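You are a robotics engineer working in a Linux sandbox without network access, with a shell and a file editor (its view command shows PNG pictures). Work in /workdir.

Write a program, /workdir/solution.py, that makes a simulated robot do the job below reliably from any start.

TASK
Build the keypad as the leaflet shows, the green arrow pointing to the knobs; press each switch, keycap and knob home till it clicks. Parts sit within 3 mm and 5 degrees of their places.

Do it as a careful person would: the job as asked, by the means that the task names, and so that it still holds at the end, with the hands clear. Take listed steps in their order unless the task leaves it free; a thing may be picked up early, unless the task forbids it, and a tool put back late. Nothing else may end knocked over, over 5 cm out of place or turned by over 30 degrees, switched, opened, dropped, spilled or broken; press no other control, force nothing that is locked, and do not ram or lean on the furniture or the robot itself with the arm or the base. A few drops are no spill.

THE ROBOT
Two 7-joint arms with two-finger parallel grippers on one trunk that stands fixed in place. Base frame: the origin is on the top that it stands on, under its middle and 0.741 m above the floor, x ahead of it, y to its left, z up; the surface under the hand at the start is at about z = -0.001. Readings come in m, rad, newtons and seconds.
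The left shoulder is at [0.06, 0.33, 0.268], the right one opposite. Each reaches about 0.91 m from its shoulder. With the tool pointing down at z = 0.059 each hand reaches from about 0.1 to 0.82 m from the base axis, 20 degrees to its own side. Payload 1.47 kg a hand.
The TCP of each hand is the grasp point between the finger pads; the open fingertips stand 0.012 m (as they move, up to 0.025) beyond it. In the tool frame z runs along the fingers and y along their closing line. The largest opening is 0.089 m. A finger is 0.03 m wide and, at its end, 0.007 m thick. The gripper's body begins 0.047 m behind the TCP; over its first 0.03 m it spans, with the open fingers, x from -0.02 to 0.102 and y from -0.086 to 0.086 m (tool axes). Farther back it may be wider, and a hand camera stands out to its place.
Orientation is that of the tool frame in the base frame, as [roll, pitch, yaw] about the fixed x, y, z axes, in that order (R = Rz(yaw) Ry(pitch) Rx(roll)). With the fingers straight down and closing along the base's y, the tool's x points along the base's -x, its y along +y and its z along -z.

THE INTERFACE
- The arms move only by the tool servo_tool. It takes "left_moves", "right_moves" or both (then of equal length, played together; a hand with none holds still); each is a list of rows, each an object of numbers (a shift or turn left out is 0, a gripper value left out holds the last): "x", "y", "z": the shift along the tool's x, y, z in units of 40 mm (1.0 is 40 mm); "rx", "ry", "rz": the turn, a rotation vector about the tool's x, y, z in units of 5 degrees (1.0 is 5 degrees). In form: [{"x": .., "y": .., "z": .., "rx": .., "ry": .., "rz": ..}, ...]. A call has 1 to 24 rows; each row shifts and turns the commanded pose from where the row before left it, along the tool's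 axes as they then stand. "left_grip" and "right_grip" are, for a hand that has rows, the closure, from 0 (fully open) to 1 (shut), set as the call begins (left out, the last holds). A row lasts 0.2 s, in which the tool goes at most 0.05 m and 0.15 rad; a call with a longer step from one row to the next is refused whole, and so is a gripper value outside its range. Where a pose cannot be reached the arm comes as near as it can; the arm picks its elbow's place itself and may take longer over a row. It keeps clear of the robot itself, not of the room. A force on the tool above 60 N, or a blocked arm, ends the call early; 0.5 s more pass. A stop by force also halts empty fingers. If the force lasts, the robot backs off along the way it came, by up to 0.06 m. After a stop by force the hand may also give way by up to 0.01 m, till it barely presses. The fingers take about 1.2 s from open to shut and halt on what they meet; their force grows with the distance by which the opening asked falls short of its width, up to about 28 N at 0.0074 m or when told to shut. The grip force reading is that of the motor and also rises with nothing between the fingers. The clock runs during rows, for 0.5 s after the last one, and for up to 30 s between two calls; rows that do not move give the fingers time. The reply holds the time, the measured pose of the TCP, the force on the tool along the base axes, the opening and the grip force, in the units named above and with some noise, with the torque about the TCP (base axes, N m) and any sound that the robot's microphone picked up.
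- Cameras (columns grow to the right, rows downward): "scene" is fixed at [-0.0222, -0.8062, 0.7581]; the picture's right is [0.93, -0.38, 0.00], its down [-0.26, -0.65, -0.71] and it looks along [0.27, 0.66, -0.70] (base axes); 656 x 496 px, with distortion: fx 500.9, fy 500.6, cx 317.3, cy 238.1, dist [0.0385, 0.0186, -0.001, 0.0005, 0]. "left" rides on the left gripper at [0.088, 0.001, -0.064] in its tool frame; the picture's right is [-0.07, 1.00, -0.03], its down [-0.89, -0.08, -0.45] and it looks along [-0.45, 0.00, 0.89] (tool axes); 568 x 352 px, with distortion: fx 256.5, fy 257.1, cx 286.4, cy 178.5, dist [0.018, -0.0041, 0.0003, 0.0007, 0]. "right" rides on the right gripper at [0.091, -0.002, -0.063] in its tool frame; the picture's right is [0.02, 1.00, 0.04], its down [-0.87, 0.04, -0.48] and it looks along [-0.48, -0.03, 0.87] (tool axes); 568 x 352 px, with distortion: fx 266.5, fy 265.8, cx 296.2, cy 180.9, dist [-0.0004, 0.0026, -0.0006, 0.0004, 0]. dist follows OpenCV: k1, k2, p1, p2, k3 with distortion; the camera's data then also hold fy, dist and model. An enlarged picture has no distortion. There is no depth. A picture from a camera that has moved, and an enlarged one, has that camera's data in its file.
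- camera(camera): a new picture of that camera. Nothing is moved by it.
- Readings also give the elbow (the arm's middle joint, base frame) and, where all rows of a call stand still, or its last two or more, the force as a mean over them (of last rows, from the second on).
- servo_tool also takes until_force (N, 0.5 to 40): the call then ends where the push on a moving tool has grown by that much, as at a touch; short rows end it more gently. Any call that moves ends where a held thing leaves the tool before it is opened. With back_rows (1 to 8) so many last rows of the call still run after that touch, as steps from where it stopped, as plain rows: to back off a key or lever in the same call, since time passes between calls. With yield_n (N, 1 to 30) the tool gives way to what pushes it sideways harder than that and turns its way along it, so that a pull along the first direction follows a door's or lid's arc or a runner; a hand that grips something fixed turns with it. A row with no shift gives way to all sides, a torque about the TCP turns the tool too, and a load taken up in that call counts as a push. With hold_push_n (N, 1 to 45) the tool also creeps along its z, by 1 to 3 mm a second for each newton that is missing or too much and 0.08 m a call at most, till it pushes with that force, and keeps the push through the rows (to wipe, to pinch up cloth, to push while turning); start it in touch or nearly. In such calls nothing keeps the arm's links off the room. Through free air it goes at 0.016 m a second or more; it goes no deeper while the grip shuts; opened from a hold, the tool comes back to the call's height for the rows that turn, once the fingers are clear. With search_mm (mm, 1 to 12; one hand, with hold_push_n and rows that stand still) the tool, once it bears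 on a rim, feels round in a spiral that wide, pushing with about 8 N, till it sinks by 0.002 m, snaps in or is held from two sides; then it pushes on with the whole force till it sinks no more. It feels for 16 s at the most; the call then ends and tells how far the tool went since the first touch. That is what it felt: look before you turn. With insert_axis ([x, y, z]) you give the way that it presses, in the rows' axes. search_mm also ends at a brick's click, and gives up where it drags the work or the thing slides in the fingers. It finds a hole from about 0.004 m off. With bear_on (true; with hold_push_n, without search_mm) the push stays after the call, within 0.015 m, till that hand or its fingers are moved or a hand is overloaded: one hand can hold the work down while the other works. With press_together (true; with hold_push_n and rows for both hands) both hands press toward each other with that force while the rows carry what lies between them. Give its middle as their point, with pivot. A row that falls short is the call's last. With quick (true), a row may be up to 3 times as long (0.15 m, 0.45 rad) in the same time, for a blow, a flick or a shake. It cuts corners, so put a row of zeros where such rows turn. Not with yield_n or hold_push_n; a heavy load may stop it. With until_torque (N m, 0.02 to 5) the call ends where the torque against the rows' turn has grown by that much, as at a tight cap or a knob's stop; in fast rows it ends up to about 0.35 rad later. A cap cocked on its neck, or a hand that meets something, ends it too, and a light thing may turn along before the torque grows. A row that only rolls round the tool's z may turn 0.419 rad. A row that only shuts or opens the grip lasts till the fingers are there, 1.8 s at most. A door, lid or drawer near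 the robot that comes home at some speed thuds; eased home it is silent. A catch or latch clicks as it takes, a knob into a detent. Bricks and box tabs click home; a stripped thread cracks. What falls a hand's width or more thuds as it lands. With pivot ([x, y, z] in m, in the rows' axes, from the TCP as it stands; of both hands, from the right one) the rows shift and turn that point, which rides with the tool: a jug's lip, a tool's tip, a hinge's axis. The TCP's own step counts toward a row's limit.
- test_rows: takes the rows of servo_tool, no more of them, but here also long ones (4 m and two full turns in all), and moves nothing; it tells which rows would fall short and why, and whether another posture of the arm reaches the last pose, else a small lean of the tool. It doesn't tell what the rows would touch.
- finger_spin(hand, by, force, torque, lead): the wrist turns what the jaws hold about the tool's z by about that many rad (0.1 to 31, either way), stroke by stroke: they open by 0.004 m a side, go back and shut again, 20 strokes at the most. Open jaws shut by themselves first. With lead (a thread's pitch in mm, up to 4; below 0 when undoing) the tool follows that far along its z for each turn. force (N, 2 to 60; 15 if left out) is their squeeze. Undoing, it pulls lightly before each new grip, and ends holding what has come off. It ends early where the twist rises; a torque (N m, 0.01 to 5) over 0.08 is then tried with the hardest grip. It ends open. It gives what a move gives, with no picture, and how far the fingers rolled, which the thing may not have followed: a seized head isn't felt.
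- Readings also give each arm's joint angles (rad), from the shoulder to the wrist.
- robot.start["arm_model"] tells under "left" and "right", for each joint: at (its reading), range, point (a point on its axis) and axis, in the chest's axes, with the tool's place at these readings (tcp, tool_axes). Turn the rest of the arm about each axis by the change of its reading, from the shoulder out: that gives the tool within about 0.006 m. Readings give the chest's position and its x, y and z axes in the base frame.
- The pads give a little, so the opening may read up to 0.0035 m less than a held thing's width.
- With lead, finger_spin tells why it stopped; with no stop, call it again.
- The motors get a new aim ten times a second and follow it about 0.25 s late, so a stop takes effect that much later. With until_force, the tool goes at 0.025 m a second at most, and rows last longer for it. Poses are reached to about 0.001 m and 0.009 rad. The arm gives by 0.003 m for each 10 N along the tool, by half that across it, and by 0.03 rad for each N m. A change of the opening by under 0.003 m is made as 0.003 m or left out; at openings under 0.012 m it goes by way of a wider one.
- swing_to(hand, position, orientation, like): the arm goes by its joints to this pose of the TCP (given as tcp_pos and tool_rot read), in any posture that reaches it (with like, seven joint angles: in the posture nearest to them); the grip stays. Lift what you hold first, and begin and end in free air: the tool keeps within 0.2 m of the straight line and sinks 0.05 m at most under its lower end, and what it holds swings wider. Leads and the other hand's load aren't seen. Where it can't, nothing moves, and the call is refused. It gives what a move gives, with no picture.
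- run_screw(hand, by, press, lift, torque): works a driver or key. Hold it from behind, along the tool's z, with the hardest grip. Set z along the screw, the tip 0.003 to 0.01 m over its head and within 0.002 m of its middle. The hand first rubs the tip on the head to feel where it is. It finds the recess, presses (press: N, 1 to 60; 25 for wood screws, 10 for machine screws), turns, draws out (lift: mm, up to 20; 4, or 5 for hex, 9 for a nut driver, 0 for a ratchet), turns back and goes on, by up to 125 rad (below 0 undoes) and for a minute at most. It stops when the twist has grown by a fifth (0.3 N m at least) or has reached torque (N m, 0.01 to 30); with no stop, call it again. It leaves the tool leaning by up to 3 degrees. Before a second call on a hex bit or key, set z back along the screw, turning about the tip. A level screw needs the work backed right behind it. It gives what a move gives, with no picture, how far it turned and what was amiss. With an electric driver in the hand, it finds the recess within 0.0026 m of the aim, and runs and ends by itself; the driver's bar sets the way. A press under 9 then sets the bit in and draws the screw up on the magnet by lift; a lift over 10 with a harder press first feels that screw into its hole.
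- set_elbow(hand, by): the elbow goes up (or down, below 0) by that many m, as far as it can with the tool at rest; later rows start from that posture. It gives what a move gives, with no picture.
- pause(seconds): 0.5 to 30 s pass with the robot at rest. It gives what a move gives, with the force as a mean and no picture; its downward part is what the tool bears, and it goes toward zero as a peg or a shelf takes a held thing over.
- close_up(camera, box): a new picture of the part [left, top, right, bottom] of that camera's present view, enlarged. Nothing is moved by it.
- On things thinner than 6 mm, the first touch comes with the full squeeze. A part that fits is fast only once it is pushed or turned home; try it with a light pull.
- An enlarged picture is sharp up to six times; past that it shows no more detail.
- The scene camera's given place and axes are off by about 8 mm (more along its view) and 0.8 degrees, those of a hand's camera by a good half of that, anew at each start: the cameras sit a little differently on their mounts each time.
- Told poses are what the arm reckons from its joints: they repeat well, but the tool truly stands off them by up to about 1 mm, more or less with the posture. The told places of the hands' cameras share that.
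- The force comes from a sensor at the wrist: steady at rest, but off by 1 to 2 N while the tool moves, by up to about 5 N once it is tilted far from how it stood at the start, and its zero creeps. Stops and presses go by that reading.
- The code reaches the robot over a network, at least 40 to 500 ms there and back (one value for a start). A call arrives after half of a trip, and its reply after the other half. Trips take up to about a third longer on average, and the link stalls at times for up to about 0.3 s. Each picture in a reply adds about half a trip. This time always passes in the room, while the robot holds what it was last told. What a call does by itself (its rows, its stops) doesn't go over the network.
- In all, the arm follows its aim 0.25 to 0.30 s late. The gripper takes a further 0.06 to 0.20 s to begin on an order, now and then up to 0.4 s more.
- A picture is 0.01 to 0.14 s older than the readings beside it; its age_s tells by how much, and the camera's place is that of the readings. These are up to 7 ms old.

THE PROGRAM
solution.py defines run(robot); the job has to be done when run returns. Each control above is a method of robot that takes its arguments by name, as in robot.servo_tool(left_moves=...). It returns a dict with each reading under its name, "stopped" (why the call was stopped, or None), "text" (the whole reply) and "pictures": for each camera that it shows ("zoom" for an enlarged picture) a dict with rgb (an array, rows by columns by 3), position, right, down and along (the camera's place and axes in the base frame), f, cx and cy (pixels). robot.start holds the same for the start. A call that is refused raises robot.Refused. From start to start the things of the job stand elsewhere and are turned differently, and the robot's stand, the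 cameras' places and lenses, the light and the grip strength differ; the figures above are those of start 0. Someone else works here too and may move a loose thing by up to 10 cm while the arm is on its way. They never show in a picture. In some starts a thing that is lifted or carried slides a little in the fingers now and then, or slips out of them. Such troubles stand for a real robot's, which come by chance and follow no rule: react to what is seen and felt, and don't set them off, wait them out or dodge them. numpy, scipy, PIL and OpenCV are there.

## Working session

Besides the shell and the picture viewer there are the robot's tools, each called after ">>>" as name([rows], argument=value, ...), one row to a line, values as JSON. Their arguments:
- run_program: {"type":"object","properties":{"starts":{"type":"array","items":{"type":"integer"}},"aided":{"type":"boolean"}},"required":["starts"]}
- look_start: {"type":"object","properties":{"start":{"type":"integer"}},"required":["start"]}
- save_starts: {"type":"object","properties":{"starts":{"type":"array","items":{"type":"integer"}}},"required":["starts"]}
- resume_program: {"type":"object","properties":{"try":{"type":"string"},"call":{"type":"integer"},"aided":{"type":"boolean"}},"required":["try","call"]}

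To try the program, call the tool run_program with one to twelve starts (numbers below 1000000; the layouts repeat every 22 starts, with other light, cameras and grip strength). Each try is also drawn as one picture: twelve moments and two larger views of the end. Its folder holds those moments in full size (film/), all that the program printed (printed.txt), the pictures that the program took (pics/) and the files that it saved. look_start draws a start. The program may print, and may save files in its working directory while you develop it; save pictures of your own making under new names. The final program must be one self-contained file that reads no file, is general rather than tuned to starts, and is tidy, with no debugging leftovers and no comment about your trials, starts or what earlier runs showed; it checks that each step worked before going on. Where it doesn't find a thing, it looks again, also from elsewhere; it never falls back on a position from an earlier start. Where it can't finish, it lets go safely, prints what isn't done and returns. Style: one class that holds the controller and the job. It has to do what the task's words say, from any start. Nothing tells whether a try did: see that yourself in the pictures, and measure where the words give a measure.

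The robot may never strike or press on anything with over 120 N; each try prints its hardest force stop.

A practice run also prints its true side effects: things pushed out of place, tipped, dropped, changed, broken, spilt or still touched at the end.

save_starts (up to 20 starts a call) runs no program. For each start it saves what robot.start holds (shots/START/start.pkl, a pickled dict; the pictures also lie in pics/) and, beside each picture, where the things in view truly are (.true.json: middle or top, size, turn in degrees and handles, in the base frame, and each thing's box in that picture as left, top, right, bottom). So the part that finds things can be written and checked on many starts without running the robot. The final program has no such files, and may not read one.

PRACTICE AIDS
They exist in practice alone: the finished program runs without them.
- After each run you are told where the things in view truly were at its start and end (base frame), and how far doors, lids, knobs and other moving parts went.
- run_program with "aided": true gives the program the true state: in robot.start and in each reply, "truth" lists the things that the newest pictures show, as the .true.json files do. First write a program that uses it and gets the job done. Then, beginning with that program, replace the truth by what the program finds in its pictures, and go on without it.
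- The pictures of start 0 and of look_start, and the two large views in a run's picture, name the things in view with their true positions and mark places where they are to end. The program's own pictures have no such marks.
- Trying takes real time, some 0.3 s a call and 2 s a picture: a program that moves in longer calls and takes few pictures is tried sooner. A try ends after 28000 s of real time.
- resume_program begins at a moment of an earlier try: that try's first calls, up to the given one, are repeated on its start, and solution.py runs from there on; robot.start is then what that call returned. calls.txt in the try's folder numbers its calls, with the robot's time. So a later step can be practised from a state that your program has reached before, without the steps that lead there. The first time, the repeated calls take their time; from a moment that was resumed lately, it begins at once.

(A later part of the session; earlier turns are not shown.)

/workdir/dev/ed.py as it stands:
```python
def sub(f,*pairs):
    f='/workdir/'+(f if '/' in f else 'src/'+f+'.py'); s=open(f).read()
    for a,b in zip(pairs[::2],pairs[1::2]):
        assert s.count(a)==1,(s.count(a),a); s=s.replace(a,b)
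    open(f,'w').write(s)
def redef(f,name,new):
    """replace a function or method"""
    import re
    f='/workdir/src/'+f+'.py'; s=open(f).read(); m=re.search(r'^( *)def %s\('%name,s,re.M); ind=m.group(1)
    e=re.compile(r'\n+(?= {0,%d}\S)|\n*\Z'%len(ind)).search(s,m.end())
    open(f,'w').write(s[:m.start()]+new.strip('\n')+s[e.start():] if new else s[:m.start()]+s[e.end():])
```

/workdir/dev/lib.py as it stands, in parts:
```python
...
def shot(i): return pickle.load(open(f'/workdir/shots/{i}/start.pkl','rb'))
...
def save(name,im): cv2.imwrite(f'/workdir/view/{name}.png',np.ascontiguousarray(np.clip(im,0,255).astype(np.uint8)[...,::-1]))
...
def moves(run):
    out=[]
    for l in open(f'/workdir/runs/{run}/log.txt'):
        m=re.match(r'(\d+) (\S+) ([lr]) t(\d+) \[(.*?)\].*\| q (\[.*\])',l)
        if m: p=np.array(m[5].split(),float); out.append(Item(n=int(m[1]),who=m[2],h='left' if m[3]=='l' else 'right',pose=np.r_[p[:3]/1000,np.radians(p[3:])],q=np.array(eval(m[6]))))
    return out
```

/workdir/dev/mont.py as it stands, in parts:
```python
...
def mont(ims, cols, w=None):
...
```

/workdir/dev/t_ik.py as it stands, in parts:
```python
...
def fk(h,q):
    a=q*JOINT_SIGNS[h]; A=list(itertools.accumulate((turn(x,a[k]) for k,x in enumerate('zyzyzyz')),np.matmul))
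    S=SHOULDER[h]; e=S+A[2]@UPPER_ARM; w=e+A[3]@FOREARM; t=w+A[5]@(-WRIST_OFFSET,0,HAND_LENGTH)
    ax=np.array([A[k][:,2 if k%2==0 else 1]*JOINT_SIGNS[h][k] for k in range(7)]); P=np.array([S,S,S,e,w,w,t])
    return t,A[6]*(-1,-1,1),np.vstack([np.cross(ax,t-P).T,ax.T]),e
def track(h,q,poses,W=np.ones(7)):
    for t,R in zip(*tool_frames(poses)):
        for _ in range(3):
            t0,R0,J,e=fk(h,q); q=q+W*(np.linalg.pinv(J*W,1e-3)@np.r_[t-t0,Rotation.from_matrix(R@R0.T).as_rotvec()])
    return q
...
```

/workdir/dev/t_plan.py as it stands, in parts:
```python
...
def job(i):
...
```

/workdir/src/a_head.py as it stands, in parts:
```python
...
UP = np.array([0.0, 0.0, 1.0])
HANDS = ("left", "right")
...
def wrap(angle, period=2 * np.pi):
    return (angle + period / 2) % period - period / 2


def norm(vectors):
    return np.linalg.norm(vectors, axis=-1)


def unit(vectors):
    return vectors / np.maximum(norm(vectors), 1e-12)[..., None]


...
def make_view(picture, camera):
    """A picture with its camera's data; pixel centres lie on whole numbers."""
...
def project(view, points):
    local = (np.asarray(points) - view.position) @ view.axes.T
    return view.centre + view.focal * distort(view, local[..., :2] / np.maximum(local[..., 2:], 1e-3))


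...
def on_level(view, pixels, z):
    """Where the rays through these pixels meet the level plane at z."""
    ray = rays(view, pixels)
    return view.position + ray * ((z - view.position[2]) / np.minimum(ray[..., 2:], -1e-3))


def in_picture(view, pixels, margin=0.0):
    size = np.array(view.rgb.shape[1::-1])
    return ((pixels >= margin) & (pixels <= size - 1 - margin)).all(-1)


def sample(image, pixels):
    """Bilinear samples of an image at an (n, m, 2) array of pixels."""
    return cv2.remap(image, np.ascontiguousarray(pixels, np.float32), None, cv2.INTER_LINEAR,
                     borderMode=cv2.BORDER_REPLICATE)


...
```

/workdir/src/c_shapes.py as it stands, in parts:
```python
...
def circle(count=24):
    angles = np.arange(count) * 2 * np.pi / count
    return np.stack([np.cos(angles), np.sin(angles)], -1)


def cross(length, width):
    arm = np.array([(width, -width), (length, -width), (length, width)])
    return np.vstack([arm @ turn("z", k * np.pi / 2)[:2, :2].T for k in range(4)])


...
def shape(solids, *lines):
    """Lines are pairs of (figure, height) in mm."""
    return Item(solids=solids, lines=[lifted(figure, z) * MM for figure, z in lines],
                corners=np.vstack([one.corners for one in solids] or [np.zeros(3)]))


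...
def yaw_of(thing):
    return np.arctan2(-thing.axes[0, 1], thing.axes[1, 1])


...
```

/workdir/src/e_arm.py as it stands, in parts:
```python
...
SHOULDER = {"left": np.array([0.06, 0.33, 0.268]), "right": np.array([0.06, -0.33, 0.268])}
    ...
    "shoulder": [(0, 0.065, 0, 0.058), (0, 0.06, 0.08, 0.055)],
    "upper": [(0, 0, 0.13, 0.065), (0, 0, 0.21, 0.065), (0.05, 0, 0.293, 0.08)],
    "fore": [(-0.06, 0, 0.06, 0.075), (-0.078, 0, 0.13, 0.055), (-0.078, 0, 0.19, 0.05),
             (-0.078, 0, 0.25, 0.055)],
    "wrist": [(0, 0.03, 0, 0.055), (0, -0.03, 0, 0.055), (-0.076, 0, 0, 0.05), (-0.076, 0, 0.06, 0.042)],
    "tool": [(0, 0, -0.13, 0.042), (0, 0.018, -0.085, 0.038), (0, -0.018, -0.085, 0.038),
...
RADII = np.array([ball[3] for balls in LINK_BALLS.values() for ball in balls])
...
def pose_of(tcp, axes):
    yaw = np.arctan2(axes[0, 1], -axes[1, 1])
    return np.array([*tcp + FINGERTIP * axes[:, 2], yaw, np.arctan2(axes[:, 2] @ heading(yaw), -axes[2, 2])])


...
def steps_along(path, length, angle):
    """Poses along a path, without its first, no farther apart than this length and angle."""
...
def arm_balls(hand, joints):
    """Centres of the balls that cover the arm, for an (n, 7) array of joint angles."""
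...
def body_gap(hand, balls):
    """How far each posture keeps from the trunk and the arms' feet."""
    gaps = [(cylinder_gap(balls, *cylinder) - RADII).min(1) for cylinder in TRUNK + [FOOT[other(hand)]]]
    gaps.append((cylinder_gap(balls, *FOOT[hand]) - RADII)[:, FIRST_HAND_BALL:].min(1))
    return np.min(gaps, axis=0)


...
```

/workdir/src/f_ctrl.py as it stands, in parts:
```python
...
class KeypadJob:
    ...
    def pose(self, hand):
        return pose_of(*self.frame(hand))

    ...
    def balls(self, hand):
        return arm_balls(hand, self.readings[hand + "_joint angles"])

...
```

```bash
cd /workdir && cat > dev/t_ik2.py <<'E'
__name__='x'; exec(open('dev/t_ik.py').read())
np.set_printoptions(precision=2)
D=pickle.load(open('dev/ik.pkl','rb'))
for d in sorted(D,key=lambda d:-d['off'])[:70:2]:
    print(d['run'][-6:],d['n'],d['h'][0],'off %.0f dist %.0f dyaw %.0f'%(d['off']*1000,norm((d['a']-d['b'])[:3])*1000,np.degrees((d['b']-d['a'])[3])),d['qa'],d['qm'],d['qb'],'bg %.0f'%(body_gap(d['h'],arm_balls(d['h'],d['qm']))[0]*1000))
print('small moves')
n=0
for d in sorted(glob.glob('runs/01[78]*')):
    M=moves(d[5:])
    for h in HANDS:
        m=[x for x in M if x.h==h]
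        for a,b in zip(m,m[1:]):
            if norm(a.pose[:2]-b.pose[:2])<.02 and abs(wrap(a.pose[3]-b.pose[3]))<.1 and 'travel' not in b.who:
                n+=1
                if abs(a.q-b.q).max()>.1:
                    e=b.pose.copy(); e[3]=a.pose[3]+wrap(e[3]-a.pose[3]); q=track(h,a.q,steps_along([a.pose,e],.02,.14)); off=norm(fk(h,q)[3]-fk(h,b.q)[3])
                    if off>.012: print(d[-6:],b.n,b.who,h[0],'%.0f'%(off*1000),a.q,q,b.q)
print(n)
E
python dev/t_ik2.py
```

```text
tart78 717 l off 481 dist 667 dyaw 110 [-1.17  0.51  1.12  1.71 -0.48  1.23 -1.61] [-0.35 -1.67  0.94  2.37  1.16  2.07  0.58] [-1.22  0.51  2.67  2.5  -0.25  1.11  1.86] bg -40
tart88 446 r off 326 dist 585 dyaw 57 [ 1.7  -0.75 -0.13  3.06 -0.12  0.82  1.39] [ 1.22 -2.43 -0.68  2.4  -1.89  2.69 -1.45] [ 0.56 -1.32 -1.32  2.4  -1.23  1.55 -1.46] bg 205
tart88 14 r off 307 dist 293 dyaw -136 [-0.05 -0.84  0.34  2.71  0.27  1.25 -1.09] [ 0.36 -1.8   1.22  2.92  1.28  1.87  1.76] [ 0.93 -0.9   0.78  3.02  0.72  0.99  2.22] bg 52
tart78 354 l off 278 dist 325 dyaw -70 [ 0.36  0.53  0.85  1.98 -0.53  0.86 -0.07] [-0.93  0.86  2.42  2.94 -0.63  1.02 -0.74] [ 0.98 -0.84  0.68  2.94  0.59  0.99 -1.66] bg 25
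art100 246 l off 237 dist 85 dyaw -276 [ 0.77  0.04  0.4   2.63  2.4   0.56 -2.77] [ 0.58  0.61  0.78  1.8  -0.38  0.97 -4.95] [ 2.11  0.8  -1.09  1.75  0.86  1.2   0.55] bg 106
tart78 969 r off 234 dist 652 dyaw 40 [ 1.57 -1.54 -1.02  2.23 -1.19  1.98 -0.37] [ 3.37 -0.97 -1.55  1.69 -0.97  1.52  0.09] [ 1.62  0.27 -0.35  1.76  0.1   1.13 -0.58] bg 52
tart88 327 l off 232 dist 158 dyaw -20 [ 2.03  0.73 -1.1   2.88 -0.51 -1.29  0.62] [ 1.28  1.16 -1.19  0.51 -2.1  -1.76  2.33] [ 1.42  0.26 -0.38  1.74  0.11  1.16 -0.6 ] bg 94
tart84 372 l off 215 dist 586 dyaw 35 [ 1.18 -1.72 -0.89  2.7  -1.    1.98 -0.15] [ 3.31 -1.05 -1.9   1.61 -1.03  1.27  1.26] [ 1.24  0.58 -0.24  1.68  0.16  0.91  0.58] bg 229
tart84 283 l off 193 dist 49 dyaw 27 [ 3.06 -0.51 -1.99  2.19 -0.64  0.81 -0.07] [ 3.33 -0.53 -2.16  2.05 -0.6   0.84  0.45] [ 3.06 -1.24 -1.59  1.98 -1.3   1.41  0.81] bg 184
tart93 185 r off 142 dist 164 dyaw -1 [ 1.32  0.9  -0.75  2.93  0.33 -1.33  0.78] [ 5.76  0.58 -5.74  1.75 -3.51 -0.91  3.29] [-0.02  0.09 -0.12  2.38  0.01  0.67 -0.18] bg 213
tart78 1084 l off 130 dist 333 dyaw -53 [-1.49  1.18  2.44  2.71 -0.64  1.53  1.08] [-1.84  2.05  2.48  2.48 -1.11  2.49 -0.59] [-2.2   1.74  2.29  2.52 -1.04  2.11 -0.81] bg 165
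tart93 239 r off 122 dist 320 dyaw 9 [ 0.47 -0.53  0.73  2.88  0.5   0.76  2.25] [ 0.59  0.72  0.81  1.68 -0.6   1.01  2.96] [ 1.36  0.55 -0.14  1.71  0.09  0.89  2.54] bg 111
tart78 1111 l off 105 dist 676 dyaw 100 [ 0.12  1.22  1.9   2.   -1.1   1.7  -1.46] [-1.66  2.    2.44  2.33 -1.29  2.48 -1.31] [-1.94  1.73  2.24  2.36 -1.18  2.15 -1.43] bg 186
tart66 583 l off 97 dist 539 dyaw -149 [ 1.15 -1.43 -0.87  2.56 -0.89  1.8  -0.53] [ 3.11 -0.91 -1.42  1.92 -0.91  1.48 -1.93] [ 3.06 -0.55 -1.57  1.96 -0.58  1.24 -2.14] bg 114
art100 867 r off 88 dist 316 dyaw 9 [ 0.37 -0.27  0.4   2.43  0.13  0.96 -1.32] [ 1.2  -1.23  0.77  3.13  0.48  1.45 -0.9 ] [ 1.44 -1.09  0.44  3.15  0.2   1.35 -0.65] bg -3
art100 358 l off 78 dist 320 dyaw 19 [-0.42 -0.28  1.28  2.76 -2.04  0.46  2.81] [-1.44 -0.43  0.91  2.42 -2.75 -1.03  2.62] [-1.74 -0.68  1.03  2.46 -2.51 -1.16  2.3 ] bg 142
tart66 752 l off 77 dist 343 dyaw 51 [ 2.04 -0.6  -1.7   1.83 -0.63  1.29 -0.34] [ 2.58 -0.15 -1.76  2.01 -0.16  1.11  0.93] [ 2.06  0.14 -1.34  2.01  0.15  1.11  0.69] bg 227
tart88 619 r off 69 dist 450 dyaw 29 [ 1.39 -0.75  0.28  3.05  0.25  0.84  2.69] [ 0.45 -0.86 -1.14  2.8  -0.93  1.04  0.85] [ 0.29 -0.67 -0.98  2.82 -0.73  0.89  0.71] bg 97
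tart66 722 l off 65 dist 386 dyaw -122 [ 1.45 -0.71 -0.24  2.64 -0.17  1.2   1.14] [ 1.59 -1.22 -1.12  2.23 -1.01  1.69 -1.52] [ 1.47 -1.01 -1.14  2.26 -0.88  1.5  -1.63] bg 242
tart66 904 l off 61 dist 72 dyaw -110 [ 0.74 -1.39 -0.78  2.71 -0.78  1.7   1.15] [ 1.01 -1.89 -0.7   2.61 -0.91  2.26 -0.62] [ 0.84 -1.76 -0.74  2.63 -0.89  2.11 -0.75] bg 114
art102 137 l off 55 dist 512 dyaw -10 [ 1.28  0.6  -0.15  1.6  -0.22  1.28 -0.67] [ 0.51 -0.98 -0.84  2.92 -0.75  1.14 -1.77] [ 0.34 -0.86 -0.68  2.94 -0.59  1.03 -1.9 ] bg 55
tart84 267 l off 54 dist 342 dyaw -113 [-0.04 -1.52 -1.11  3.11 -0.77  1.58 -1.74] [ 2.6  -0.52 -1.48  2.5  -0.34  1.01 -2.19] [ 2.63 -0.71 -1.5   2.49 -0.53  1.08 -2.04] bg 69
tart88 662 r off 52 dist 121 dyaw -115 [ 0.25 -1.32  0.33  3.01  0.37  1.27 -0.32] [-0.42 -1.19  1.39  2.59  0.86  1.34  1.62] [-0.46 -1.37  1.39  2.58  0.96  1.48  1.54] bg 9
tart88 840 r off 51 dist 489 dyaw 20 [-0.94 -0.46 -0.39  2.78 -0.24  0.81 -1.03] [-0.31 -0.31  0.54  2.41  0.18  1.   -0.15] [-0.69 -0.42  0.89  2.4   0.37  1.05 -0.3 ] bg 194
tart84 282 l off 51 dist 191 dyaw 119 [ 2.57 -0.68 -1.43  2.54 -0.56  1.03 -2.  ] [ 3.27 -0.35 -2.23  2.21 -0.39  0.73 -0.24] [ 3.06 -0.51 -1.99  2.19 -0.64  0.81 -0.07] bg 183
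art102 161 l off 49 dist 511 dyaw 10 [ 0.03 -0.73 -0.34  2.96 -0.28  0.91 -2.14] [ 0.72  0.67  0.59  1.58 -0.62  1.41 -0.42] [ 1.02  0.6   0.18  1.6  -0.4   1.32 -0.56] bg 147
tart78 852 l off 47 dist 79 dyaw 110 [-1.2   0.97  1.57  1.64 -0.98  1.53  1.28] [-1.16  0.62  1.4   1.8  -0.64  1.28  3.19] [-1.07  0.45  1.22  1.82 -0.45  1.2   3.06] bg 251
tart78 339 l off 46 dist 138 dyaw 32 [-0.54  0.1   1.71  2.51 -0.16  0.65 -0.84] [ 0.2   0.69  1.08  1.93 -0.74  0.98  0.05] [ 0.37  0.55  0.86  1.95 -0.54  0.88 -0.07] bg 158
tart84 370 r off 42 dist 538 dyaw -136 [ 1.66  0.07 -0.35  2.42  0.03  0.66  1.77] [ 0.27 -1.05 -0.68  2.78 -0.6   1.34  2.92] [ 0.14 -0.97 -0.59  2.8  -0.5   1.27  2.82] bg 93
tart66 487 r off 39 dist 192 dyaw 149 [-0.14 -0.13 -0.47  2.19 -0.07  1.08  2.85] [-0.   -0.97 -0.77  2.58 -0.62  1.4   0.43] [ 0.11 -1.06 -0.83  2.57 -0.7   1.48  0.52] bg 150
tart66 1085 l off 37 dist 636 dyaw -10 [ 0.93  0.24  0.08  1.76 -0.02  1.15  0.76] [ 0.23 -1.24 -0.79  2.75 -0.74  1.53 -0.48] [ 0.32 -1.33 -0.83  2.74 -0.8   1.61 -0.41] bg 100
tart93 393 l off 36 dist 584 dyaw 55 [ 0.09 -0.56 -0.09  2.68 -0.04  1.02 -1.19] [ 0.74  0.65  0.66  1.7  -0.47  0.96  1.31] [ 0.94  0.58  0.4   1.71 -0.27  0.91  1.19] bg 92
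art102 146 l off 31 dist 506 dyaw 10 [ 0.34 -0.86 -0.68  2.94 -0.59  1.03 -1.9 ] [ 1.06  0.58  0.12  1.61 -0.37  1.3  -0.58] [ 1.28  0.58 -0.16  1.62 -0.23  1.27 -0.67] bg 109
art102 151 l off 30 dist 505 dyaw -10 [ 1.28  0.58 -0.16  1.62 -0.23  1.27 -0.67] [ 0.51 -0.97 -0.85  2.92 -0.75  1.12 -1.77] [ 0.59 -1.04 -0.92  2.91 -0.82  1.19 -1.71] bg 56
tart84 434 r off 30 dist 422 dyaw 28 [ 1.74 -0.04 -0.32  2.54 -0.02  0.64  1.93] [ 0.87 -1.04 -0.94  2.9  -0.85  1.19  0.66] [ 0.79 -0.97 -0.87  2.92 -0.77  1.12  0.59] bg 59
small moves
tart66 340 pick/rise l 26 [ 1.31  0.19 -1.13  2.62  0.4   0.47 -0.84] [ 1.09 -0.22 -0.98  2.59 -0.29  0.69 -0.33] [ 1.26 -0.29 -1.16  2.59 -0.41  0.72 -0.24]
tart67 27 calibrate/touch_plate l 71 [ 0.01 -0.93  0.99  2.94  0.88  1.04  1.52] [-0.01 -0.84  1.08  2.96  0.96  0.94  1.51] [ 0.2  -0.67  0.84  2.99  0.72  0.77  1.68]
tart67 28 touch_plate/feel l 25 [ 0.2  -0.67  0.84  2.99  0.72  0.77  1.68] [ 0.15 -0.49  0.93  3.01  0.76  0.58  1.67] [ 0.27 -0.44  0.77  3.02  0.63  0.53  1.76]
tart84 127 line_up/feel l 91 [ 0.44 -0.9   1.02  2.94  0.89  1.03  0.15] [ 0.38 -0.76  1.17  2.96  1.01  0.85  0.11] [ 0.67 -0.52  0.81  3.    0.67  0.63  0.34]
tart84 261 pick/feel l 104 [-0.17 -1.31 -0.94  3.13 -0.59  1.43 -1.9 ] [-0.14 -0.98 -1.24  3.19 -0.87  1.06 -1.95] [-0.04 -1.29 -1.48  3.15 -1.12  1.34 -1.77]
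art100 182 put_down/feel l 24 [ 1.62 -0.5  -1.01  2.97  1.74  0.39 -2.71] [ 1.88  0.34 -1.2   2.92  2.08  1.18 -2.86] [ 1.77  0.27 -1.11  2.92  2.06  1.11 -2.9 ]
art100 201 put_down/feel l 19 [ 0.58  0.04  0.58  2.63  2.4   0.55 -2.78] [ 0.59  0.34  0.5   2.57  2.55  0.65 -3.13] [ 0.77  0.32  0.33  2.58  2.54  0.68 -3.06]
art100 264 tidy_up/put_down l 66 [ 1.14 -0.31 -0.12  2.91  0.58  0.3  -1.15] [ 1.82 -0.66 -1.19  2.94  1.79  0.21 -2.83] [ 1.61 -0.47 -0.98  2.96  1.78  0.42 -2.73]
art100 265 put_down/feel l 13 [ 1.61 -0.47 -0.98  2.96  1.78  0.42 -2.73] [ 1.81  0.31 -1.13  2.92  2.1   1.15 -2.88] [ 1.74  0.27 -1.07  2.91  2.09  1.11 -2.9 ]
art100 286 tidy_up/put_down r 18 [-1.56 -0.44  2.63  1.92  0.08  1.16  2.67] [-1.68 -1.06  2.68  1.05  0.01  1.99  2.67] [-1.6  -1.1   2.52  1.05  0.11  1.99  2.6 ]
art100 378 tidy_up/put_down r 17 [-1.58 -0.48  2.65  1.85  0.08  1.19  2.68] [-1.72 -1.13  2.7   0.9   0.01  2.06  2.67] [-1.64 -1.18  2.52  0.89  0.14  2.07  2.59]
art100 428 pick/feel r 17 [-1.65  0.55  2.82  2.97 -0.26  0.72  1.48] [-1.62  0.25  2.76  3.01 -0.25  0.37  1.46] [-1.44  0.26  2.54  3.   -0.41  0.39  1.56]
art100 869 pick/feel r 234 [ 1.44 -1.09  0.44  3.15  0.2   1.35 -0.65] [ 1.37 -0.66  0.56  3.22  0.3   0.87 -0.54] [ 2.34 -0.84 -1.04  3.16 -0.95  1.17  0.23]
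art102 329 tidy_up/put_down l 24 [ 1.14  0.1  -0.86  2.54  0.08  0.19  0.1 ] [ 1.19  0.85 -0.79  2.81  0.15 -1.29  0.67] [ 1.11  0.79 -0.7   2.81  0.18 -1.31  0.57]
art102 363 pick/feel l 17 [-0.01 -0.79  0.59  3.03  0.55  0.88 -0.14] [-0.03 -0.43  0.72  3.08  0.64  0.49 -0.16] [ 0.07 -0.41  0.58  3.09  0.51  0.46 -0.07]
art102 789 work/withdraw l 34 [-2.54  0.45  2.78  2.78 -0.21  0.79 -2.19] [-2.54  0.6   2.83  2.64 -0.2   1.09 -2.18] [-2.36  0.65  2.67  2.63 -0.31  1.12 -2.08]
art102 243 pick/feel r 301 [ 0.9  -1.07  0.34  3.15  0.11  1.34 -0.6 ] [ 0.89 -0.71  0.42  3.25  0.17  0.89 -0.53] [ 1.88 -1.17 -1.26  3.16 -1.16  1.49  0.3 ]
art102 247 prelude/drop r 30 [ 1.89 -1.4  -0.9   3.08 -0.79  1.77  0.27] [ 1.69 -1.66 -0.84  3.17 -0.81  1.85  0.14] [ 1.76 -1.73 -0.9   3.16 -0.85  1.92  0.21]
art102 291 tidy_up/put_down r 234 [ 0.18 -0.37  0.46  2.92 -0.24  0.32  0.97] [-0.27 -0.98  1.48  3.11 -0.42 -0.1   1.82] [ 0.42 -0.32  0.52  2.96 -1.7   0.65  2.62]
art102 310 tidy_up/put_down r 239 [ 1.26  0.14  0.02  2.44  0.26  0.23 -0.41] [ 0.64  0.16  0.51  2.62  2.8   0.77 -3.08] [ 0.16  0.97  0.94  2.73 -0.14 -1.15 -0.86]
tart88 201 prelude/put_down l 16 [ 0.43  0.13  0.71  2.49 -0.17  0.21  0.02] [ 0.75  0.4   0.36  2.79 -0.08 -0.97 -0.17] [ 0.9   0.38  0.2   2.79 -0.13 -0.97 -0.09]
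tart88 217 tidy_up/put_down l 40 [ 0.97  0.1   0.2   2.48  0.03  0.21 -0.12] [ 0.3   0.56  0.87  2.78  0.13 -0.98 -0.51] [ 0.16  0.68  1.04  2.77  0.23 -1.   -0.69]
tart88 292 prelude/drop l 40 [ 0.8   0.33 -0.28  2.95 -0.74 -1.02 -0.03] [ 1.06  0.43 -0.14  1.87 -3.06 -0.84  2.74] [ 1.41  0.49 -0.61  1.89 -2.78 -0.88  2.48]
tart88 301 pick/feel l 36 [ 1.34  0.84 -0.45  1.42 -3.04 -1.32  2.54] [ 1.31  0.97 -0.42  1.4  -2.99 -1.22  2.57] [ 1.47  1.06 -0.73  1.42 -2.73 -1.26  2.37]
tart88 310 prelude/put_down l 109 [ 1.72  0.3  -0.79  2.16 -2.48 -0.52  2.32] [ 1.6   0.42 -0.64  2.92 -0.38 -1.16  0.23] [ 2.04  0.74 -1.1   2.88 -0.5  -1.3   0.62]
tart88 757 pick/feel l 25 [-1.52  0.23  1.91  2.54 -0.34  0.71 -2.37] [-1.53 -0.32  2.01  2.56  0.6   0.52 -3.09] [-1.67 -0.24  2.14  2.57  0.44  0.48 -2.96]
tart88 151 pick/feel r 23 [ 1.32  0.62 -0.26  1.75  0.04  0.38 -2.85] [ 1.27  0.75 -0.2   1.75  0.06  0.23 -2.9 ] [ 1.15  0.74 -0.09  1.74 -0.18  0.24 -2.73]
tart93 592 work/withdraw l 22 [-2.48  0.43  2.71  2.78 -0.24  0.79 -2.17] [-2.48  0.6   2.77  2.64 -0.22  1.09 -2.16] [-2.37  0.63  2.67  2.63 -0.3   1.1  -2.09]
tart93 134 pick/feel r 27 [ 2.65 -0.19 -1.97  2.4  -0.28  0.68  0.32] [ 2.91 -0.42 -2.27  2.39 -0.63  0.56  0.56] [ 2.79 -0.5  -2.15  2.38 -0.76  0.61  0.65]
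tart93 139 prelude/drop r 161 [ 2.49 -0.34 -1.8   2.38 -0.5   0.75  0.48] [ 2.46  0.53 -1.48  2.79 -3.12  0.59  3.77] [ 1.6   0.76 -0.77  2.95  0.03 -1.29  0.62]
tart93 141 prelude/drop r 140 [ 1.6   0.76 -0.77  2.95  0.03 -1.29  0.62] [ 3.83 -0.51 -3.14  1.77  3.14 -0.86 -3.04] [ 1.93  0.23 -1.24  2.39  0.35  0.7  -0.15]
tart93 162 put_down/feel r 45 [ 2.27  0.93 -1.28  2.87  0.09 -0.46  1.2 ] [ 2.08  1.13 -0.99  2.79  0.16 -0.61  1.35] [ 1.95  1.   -0.84  2.76  0.44 -0.66  1.04]
2141
```

```bash
cd /workdir && python - <<'E'
exec(open('dev/lib.py').read())
ims=[shot(i)['pictures']['scene']['rgb'] for i in (174,218)]
f=cv2.imread('runs/018_start108/film.png')[...,::-1]; print(f.shape); ims2=f[int(f.shape[0]*.6):]
save('a',np.vstack([mont(ims,2),cv2.resize(ims2,(1312,int(ims2.shape[0]*1312/ims2.shape[1])))]))
print(shot(108)['right_tcp_pos'],shot(108)['right_tool_rot'])
E
```

```text
(1000, 1280, 3)
[0.4573, -0.0714, 0.2384] [3.141, 0.0, -3.141]
```

View /workdir/view/a.png

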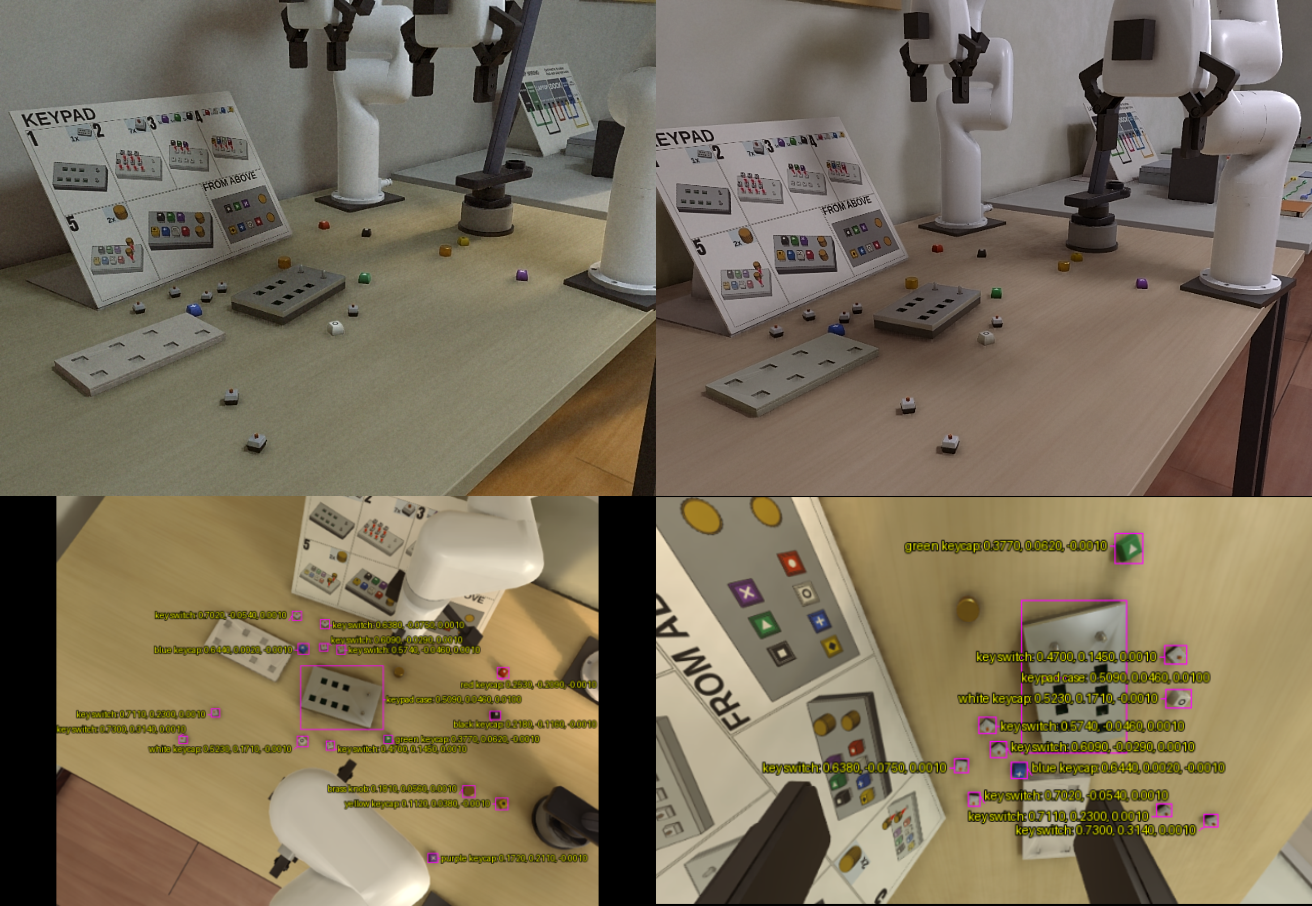

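```bash
cd /workdir && python - <<'E'
__name__='x'; exec(open('dev/t_ik.py').read())
v=make_view(shot(174)['pictures']['scene'],'scene'); P=on_level(v,np.array([(5,268),(285,197),(400,168)],float),-.006); print(P)
d=unit(P[2]-P[0]); n=np.cross(d,UP); print('wall dir',np.degrees(np.arctan2(d[1],d[0])),'shoulder dist',(SHOULDER['right']-P[0])@n,'leaflet dist',(np.array([.53,-.15,0])-P[0])@n)
s=shot(108)
for h,roll in (('left',60),('right',7.5)):
    q=np.array(s[h+'_joint angles']); p=pose_of(np.array(s[h+'_tcp_pos']),Rotation.from_euler('xyz',s[h+'_tool_rot']).as_matrix())
    print(h,q,track(h,q,steps_along([p,p+(0,0,.02*roll/60,np.radians(roll),0)],.045,.14)))
for q in (s['right_joint angles'],[-0.813, 0.162, 1.463, 2.002, -0.202, 1.145, -2.409],[-0.894, 0.178, 1.536, 2.016, -0.201, 1.127, -2.416]):
    print(((arm_balls('right',q)[0]-P[0])@n)[:9], fk('right',np.array(q))[0])
print(s['text'][:1500])
E
cat runs/018_start108/calls.txt
```

```text
[[ 0.822 -0.346 -0.006]
 [ 0.197 -0.443 -0.006]
 [-0.245 -0.508 -0.006]]
wall dir -171.3726371100427 shoulder dist 0.13009178221517648 leaflet dist 0.23755151724476165
left [ 0.744 -0.531 -0.478  2.196 -0.236  1.431 -2.784] [ 0.521 -0.482 -0.307  2.14  -0.139  1.465 -1.83 ]
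right [ 0.478  0.009  0.099  2.    -0.002  1.133 -2.564] [ 0.478  0.007  0.1    1.995 -0.001  1.14  -2.695]
[0.192 0.187 0.13  0.131 0.152 0.186 0.215 0.238 0.26 ] [ 0.458 -0.072  0.238]
[0.167 0.154 0.113 0.102 0.115 0.151 0.187 0.216 0.246] [ 0.456 -0.071  0.23 ]
[0.163 0.148 0.11  0.098 0.109 0.143 0.179 0.209 0.238] [ 0.457 -0.073  0.231]
clock: 0.0
left_tcp_pos: [0.4014, 0.2893, 0.3239]
left_tool_rot: [-3.14, -0.002, -3.139]
left_force: [0.0, 0.0, 0.0]
left_wrist_torque: [0.0, 0.0, 0.0]
left_finger_gap: 0.0888
left_grasp_force: 0.0
left_joint angles: [0.744, -0.531, -0.478, 2.196, -0.236, 1.431, -2.784]
left_elbow: [-0.003, 0.4211, 0.5441]
right_tcp_pos: [0.4573, -0.0714, 0.2384]
right_tool_rot: [3.141, 0.0, -3.141]
right_force: [0.0, 0.0, 0.0]
right_wrist_torque: [0.0, 0.0, 0.0]
right_finger_gap: 0.0888
right_grasp_force: 0.1
right_joint angles: [0.478, 0.009, 0.099, 2.0, -0.002, 1.133, -2.564]
right_elbow: [0.1059, -0.2998, 0.5609]
chest position: [-0.0, -0.0002, 0.268]
chest axes: [[1.0, 0.0002, 0.0], [-0.0002, 1.0, 0.0], [0.0, 0.0, 1.0]]
1 0.3 s test_rows
2 3.2 s servo_tool
3 3.4 s close_up
4 3.8 s close_up
5 6.7 s servo_tool
6 7.0 s test_rows
7 10.3 s servo_tool
8 11.4 s servo_tool
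9 12.6 s servo_tool
```

```bash
cd /workdir && cat > /tmp/e4.py <<'E'
exec(open('/workdir/dev/ed.py').read())
sub('e_arm','''    "upper": [(0, 0, 0.13, 0.065), (0, 0, 0.21, 0.065), (0.05, 0, 0.293, 0.08)],
    "fore": [(-0.06, 0, 0.06, 0.075), (-0.078, 0, 0.13, 0.055), (-0.078, 0, 0.19, 0.05),
             (-0.078, 0, 0.25, 0.055)],
''','''    "upper": [(0, 0, 0.13, 0.06), (0.01, 0, 0.21, 0.056), (0.052, 0, 0.293, 0.058), (0.052, -0.065, 0.293, 0.055)],
    "fore": [(-0.06, -0.055, 0.06, 0.055), (-0.078, 0, 0.11, 0.055), (-0.078, 0, 0.18, 0.05), (-0.078, 0, 0.25, 0.055)],
''')
E
python /tmp/e4.py; python - <<'E'
__name__='x'; exec(open('dev/t_plan.py').read())
ims=[]
for i in range(22):
    j=job(i); L=j.leaflet; o=[]
    for h in HANDS:
        x,y,_=(SHOULDER[h]-L.origin)@L.axes; o.append('%s x %.2f back %.2f'%(h[0],x,.24-y))
    print(i,'yaw %.0f'%np.degrees(yaw_of(L)),*o)
    v=j.first_views['scene']; im=v.rgb.astype('u1').copy(); n=0
    for h in HANDS:
        for k,(b,r) in enumerate(zip(j.balls(h)[0],RADII)):
            u=project(v,b); d=(b-v.position)@v.axes[2]
            if d>.1 and in_picture(v,u,0): cv2.circle(im,tuple(u.astype(int).tolist()),int(r*v.focal[0]/d),(255,0,0) if h=='left' else (0,0,255),1); n+=k in(4,5,6)
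    ims.append((n,i,im))
save('a',mont([m for n,i,m in sorted(ims,key=lambda m:-m[0])[:4]],2))
E
```

```text
0 yaw -93 l x -0.38 back 0.69 r x 0.28 back 0.65
1 yaw -86 l x -0.32 back 0.71 r x 0.34 back 0.76
2 yaw -72 l x -0.30 back 0.59 r x 0.33 back 0.80
3 yaw -95 l x -0.17 back 0.70 r x 0.49 back 0.64
4 yaw -71 l x -0.57 back 0.56 r x 0.06 back 0.77
5 yaw -47 l x -0.58 back 0.33 r x -0.10 back 0.78
6 yaw -83 l x -0.25 back 0.59 r x 0.40 back 0.67
7 yaw -77 l x -0.47 back 0.50 r x 0.18 back 0.66
8 yaw -99 l x -0.14 back 0.68 r x 0.51 back 0.58
9 yaw -95 l x -0.37 back 0.64 r x 0.29 back 0.58
10 yaw -97 l x -0.29 back 0.69 r x 0.37 back 0.61
11 yaw -77 l x -0.42 back 0.62 r x 0.23 back 0.76
12 yaw -108 l x -0.16 back 0.73 r x 0.46 back 0.52
13 yaw -86 l x -0.57 back 0.65 r x 0.09 back 0.69
14 yaw -94 l x -0.42 back 0.70 r x 0.24 back 0.65
15 yaw -85 l x -0.35 back 0.55 r x 0.31 back 0.61
16 yaw -94 l x -0.36 back 0.68 r x 0.30 back 0.64
17 yaw -93 l x -0.42 back 0.70 r x 0.24 back 0.66
18 yaw -101 l x -0.08 back 0.69 r x 0.57 back 0.55
19 yaw -94 l x -0.43 back 0.71 r x 0.23 back 0.67
20 yaw -165 l x 0.33 back 0.83 r x 0.51 back 0.19
21 yaw -71 l x -0.53 back 0.56 r x 0.09 back 0.78
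```

View /workdir/view/a.png

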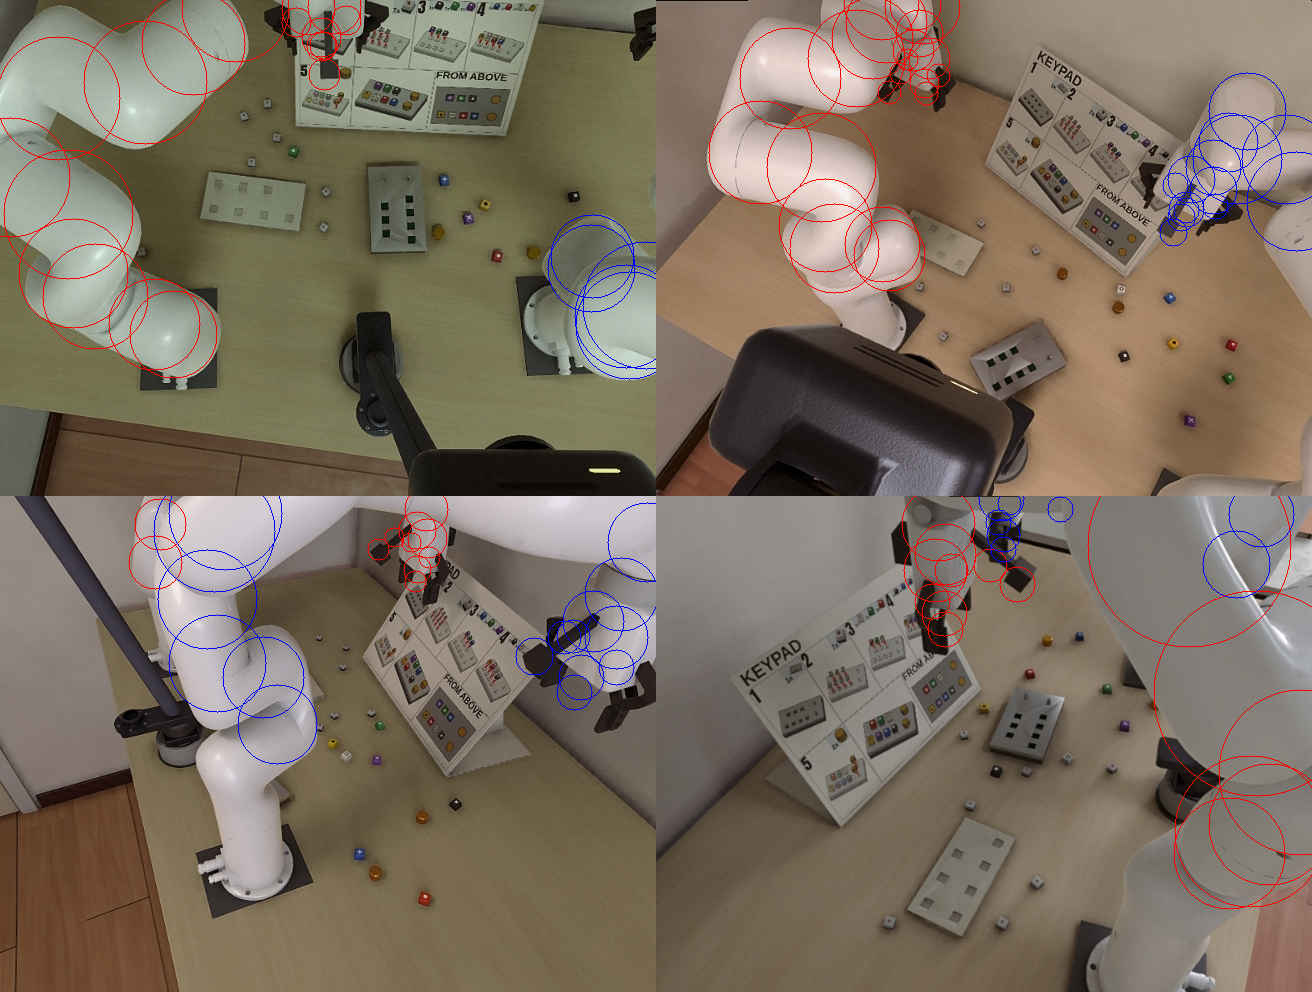

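```bash
cd /workdir && python - <<'E'
__name__='x'; exec(open('dev/t_plan.py').read())
ims=[]
xs,ys=np.meshgrid(np.arange(-1.05,.95,.005),np.arange(.45,-.7,-.005))
for i in (0,4,5,13,21,7,11,14,17,19,9,15,16,20,12,2):
    j=job(i); L=j.leaflet; P=L.origin+np.dstack([xs,ys,0*xs-.005])@L.axes.T; im=np.zeros(xs.shape+(3,),'f4')
    for c in('right','scene','left'):
        v=j.first_views[c]; u=project(v,P); ok=in_picture(v,u)&((P-v.position)@v.axes[2]>0.05); im[ok]=sample(v.rgb,u)[ok]
    im=np.clip(im*1.4,0,255).astype('u1'); px=lambda x,y:(int((x+1.05)/.005),int((.45-y)/.005))
    for x in(-.9,-.8,-.7,.7): cv2.line(im,px(x,.25),px(x,-.7),(0,255,255) if abs(x)==.7 else (0,90,255),1)
    cv2.line(im,px(-1,.25),px(1,.25),(0,255,255),1)
    for h in HANDS: cv2.circle(im,px(*((SHOULDER[h]-L.origin)@L.axes)[:2]),4,(255,0,0),-1)
    cv2.putText(im,str(i),(370,14),0,.5,(255,255,0),1); ims.append(im)
save('a',mont(ims,4))
E
```

```text
(no output)
```

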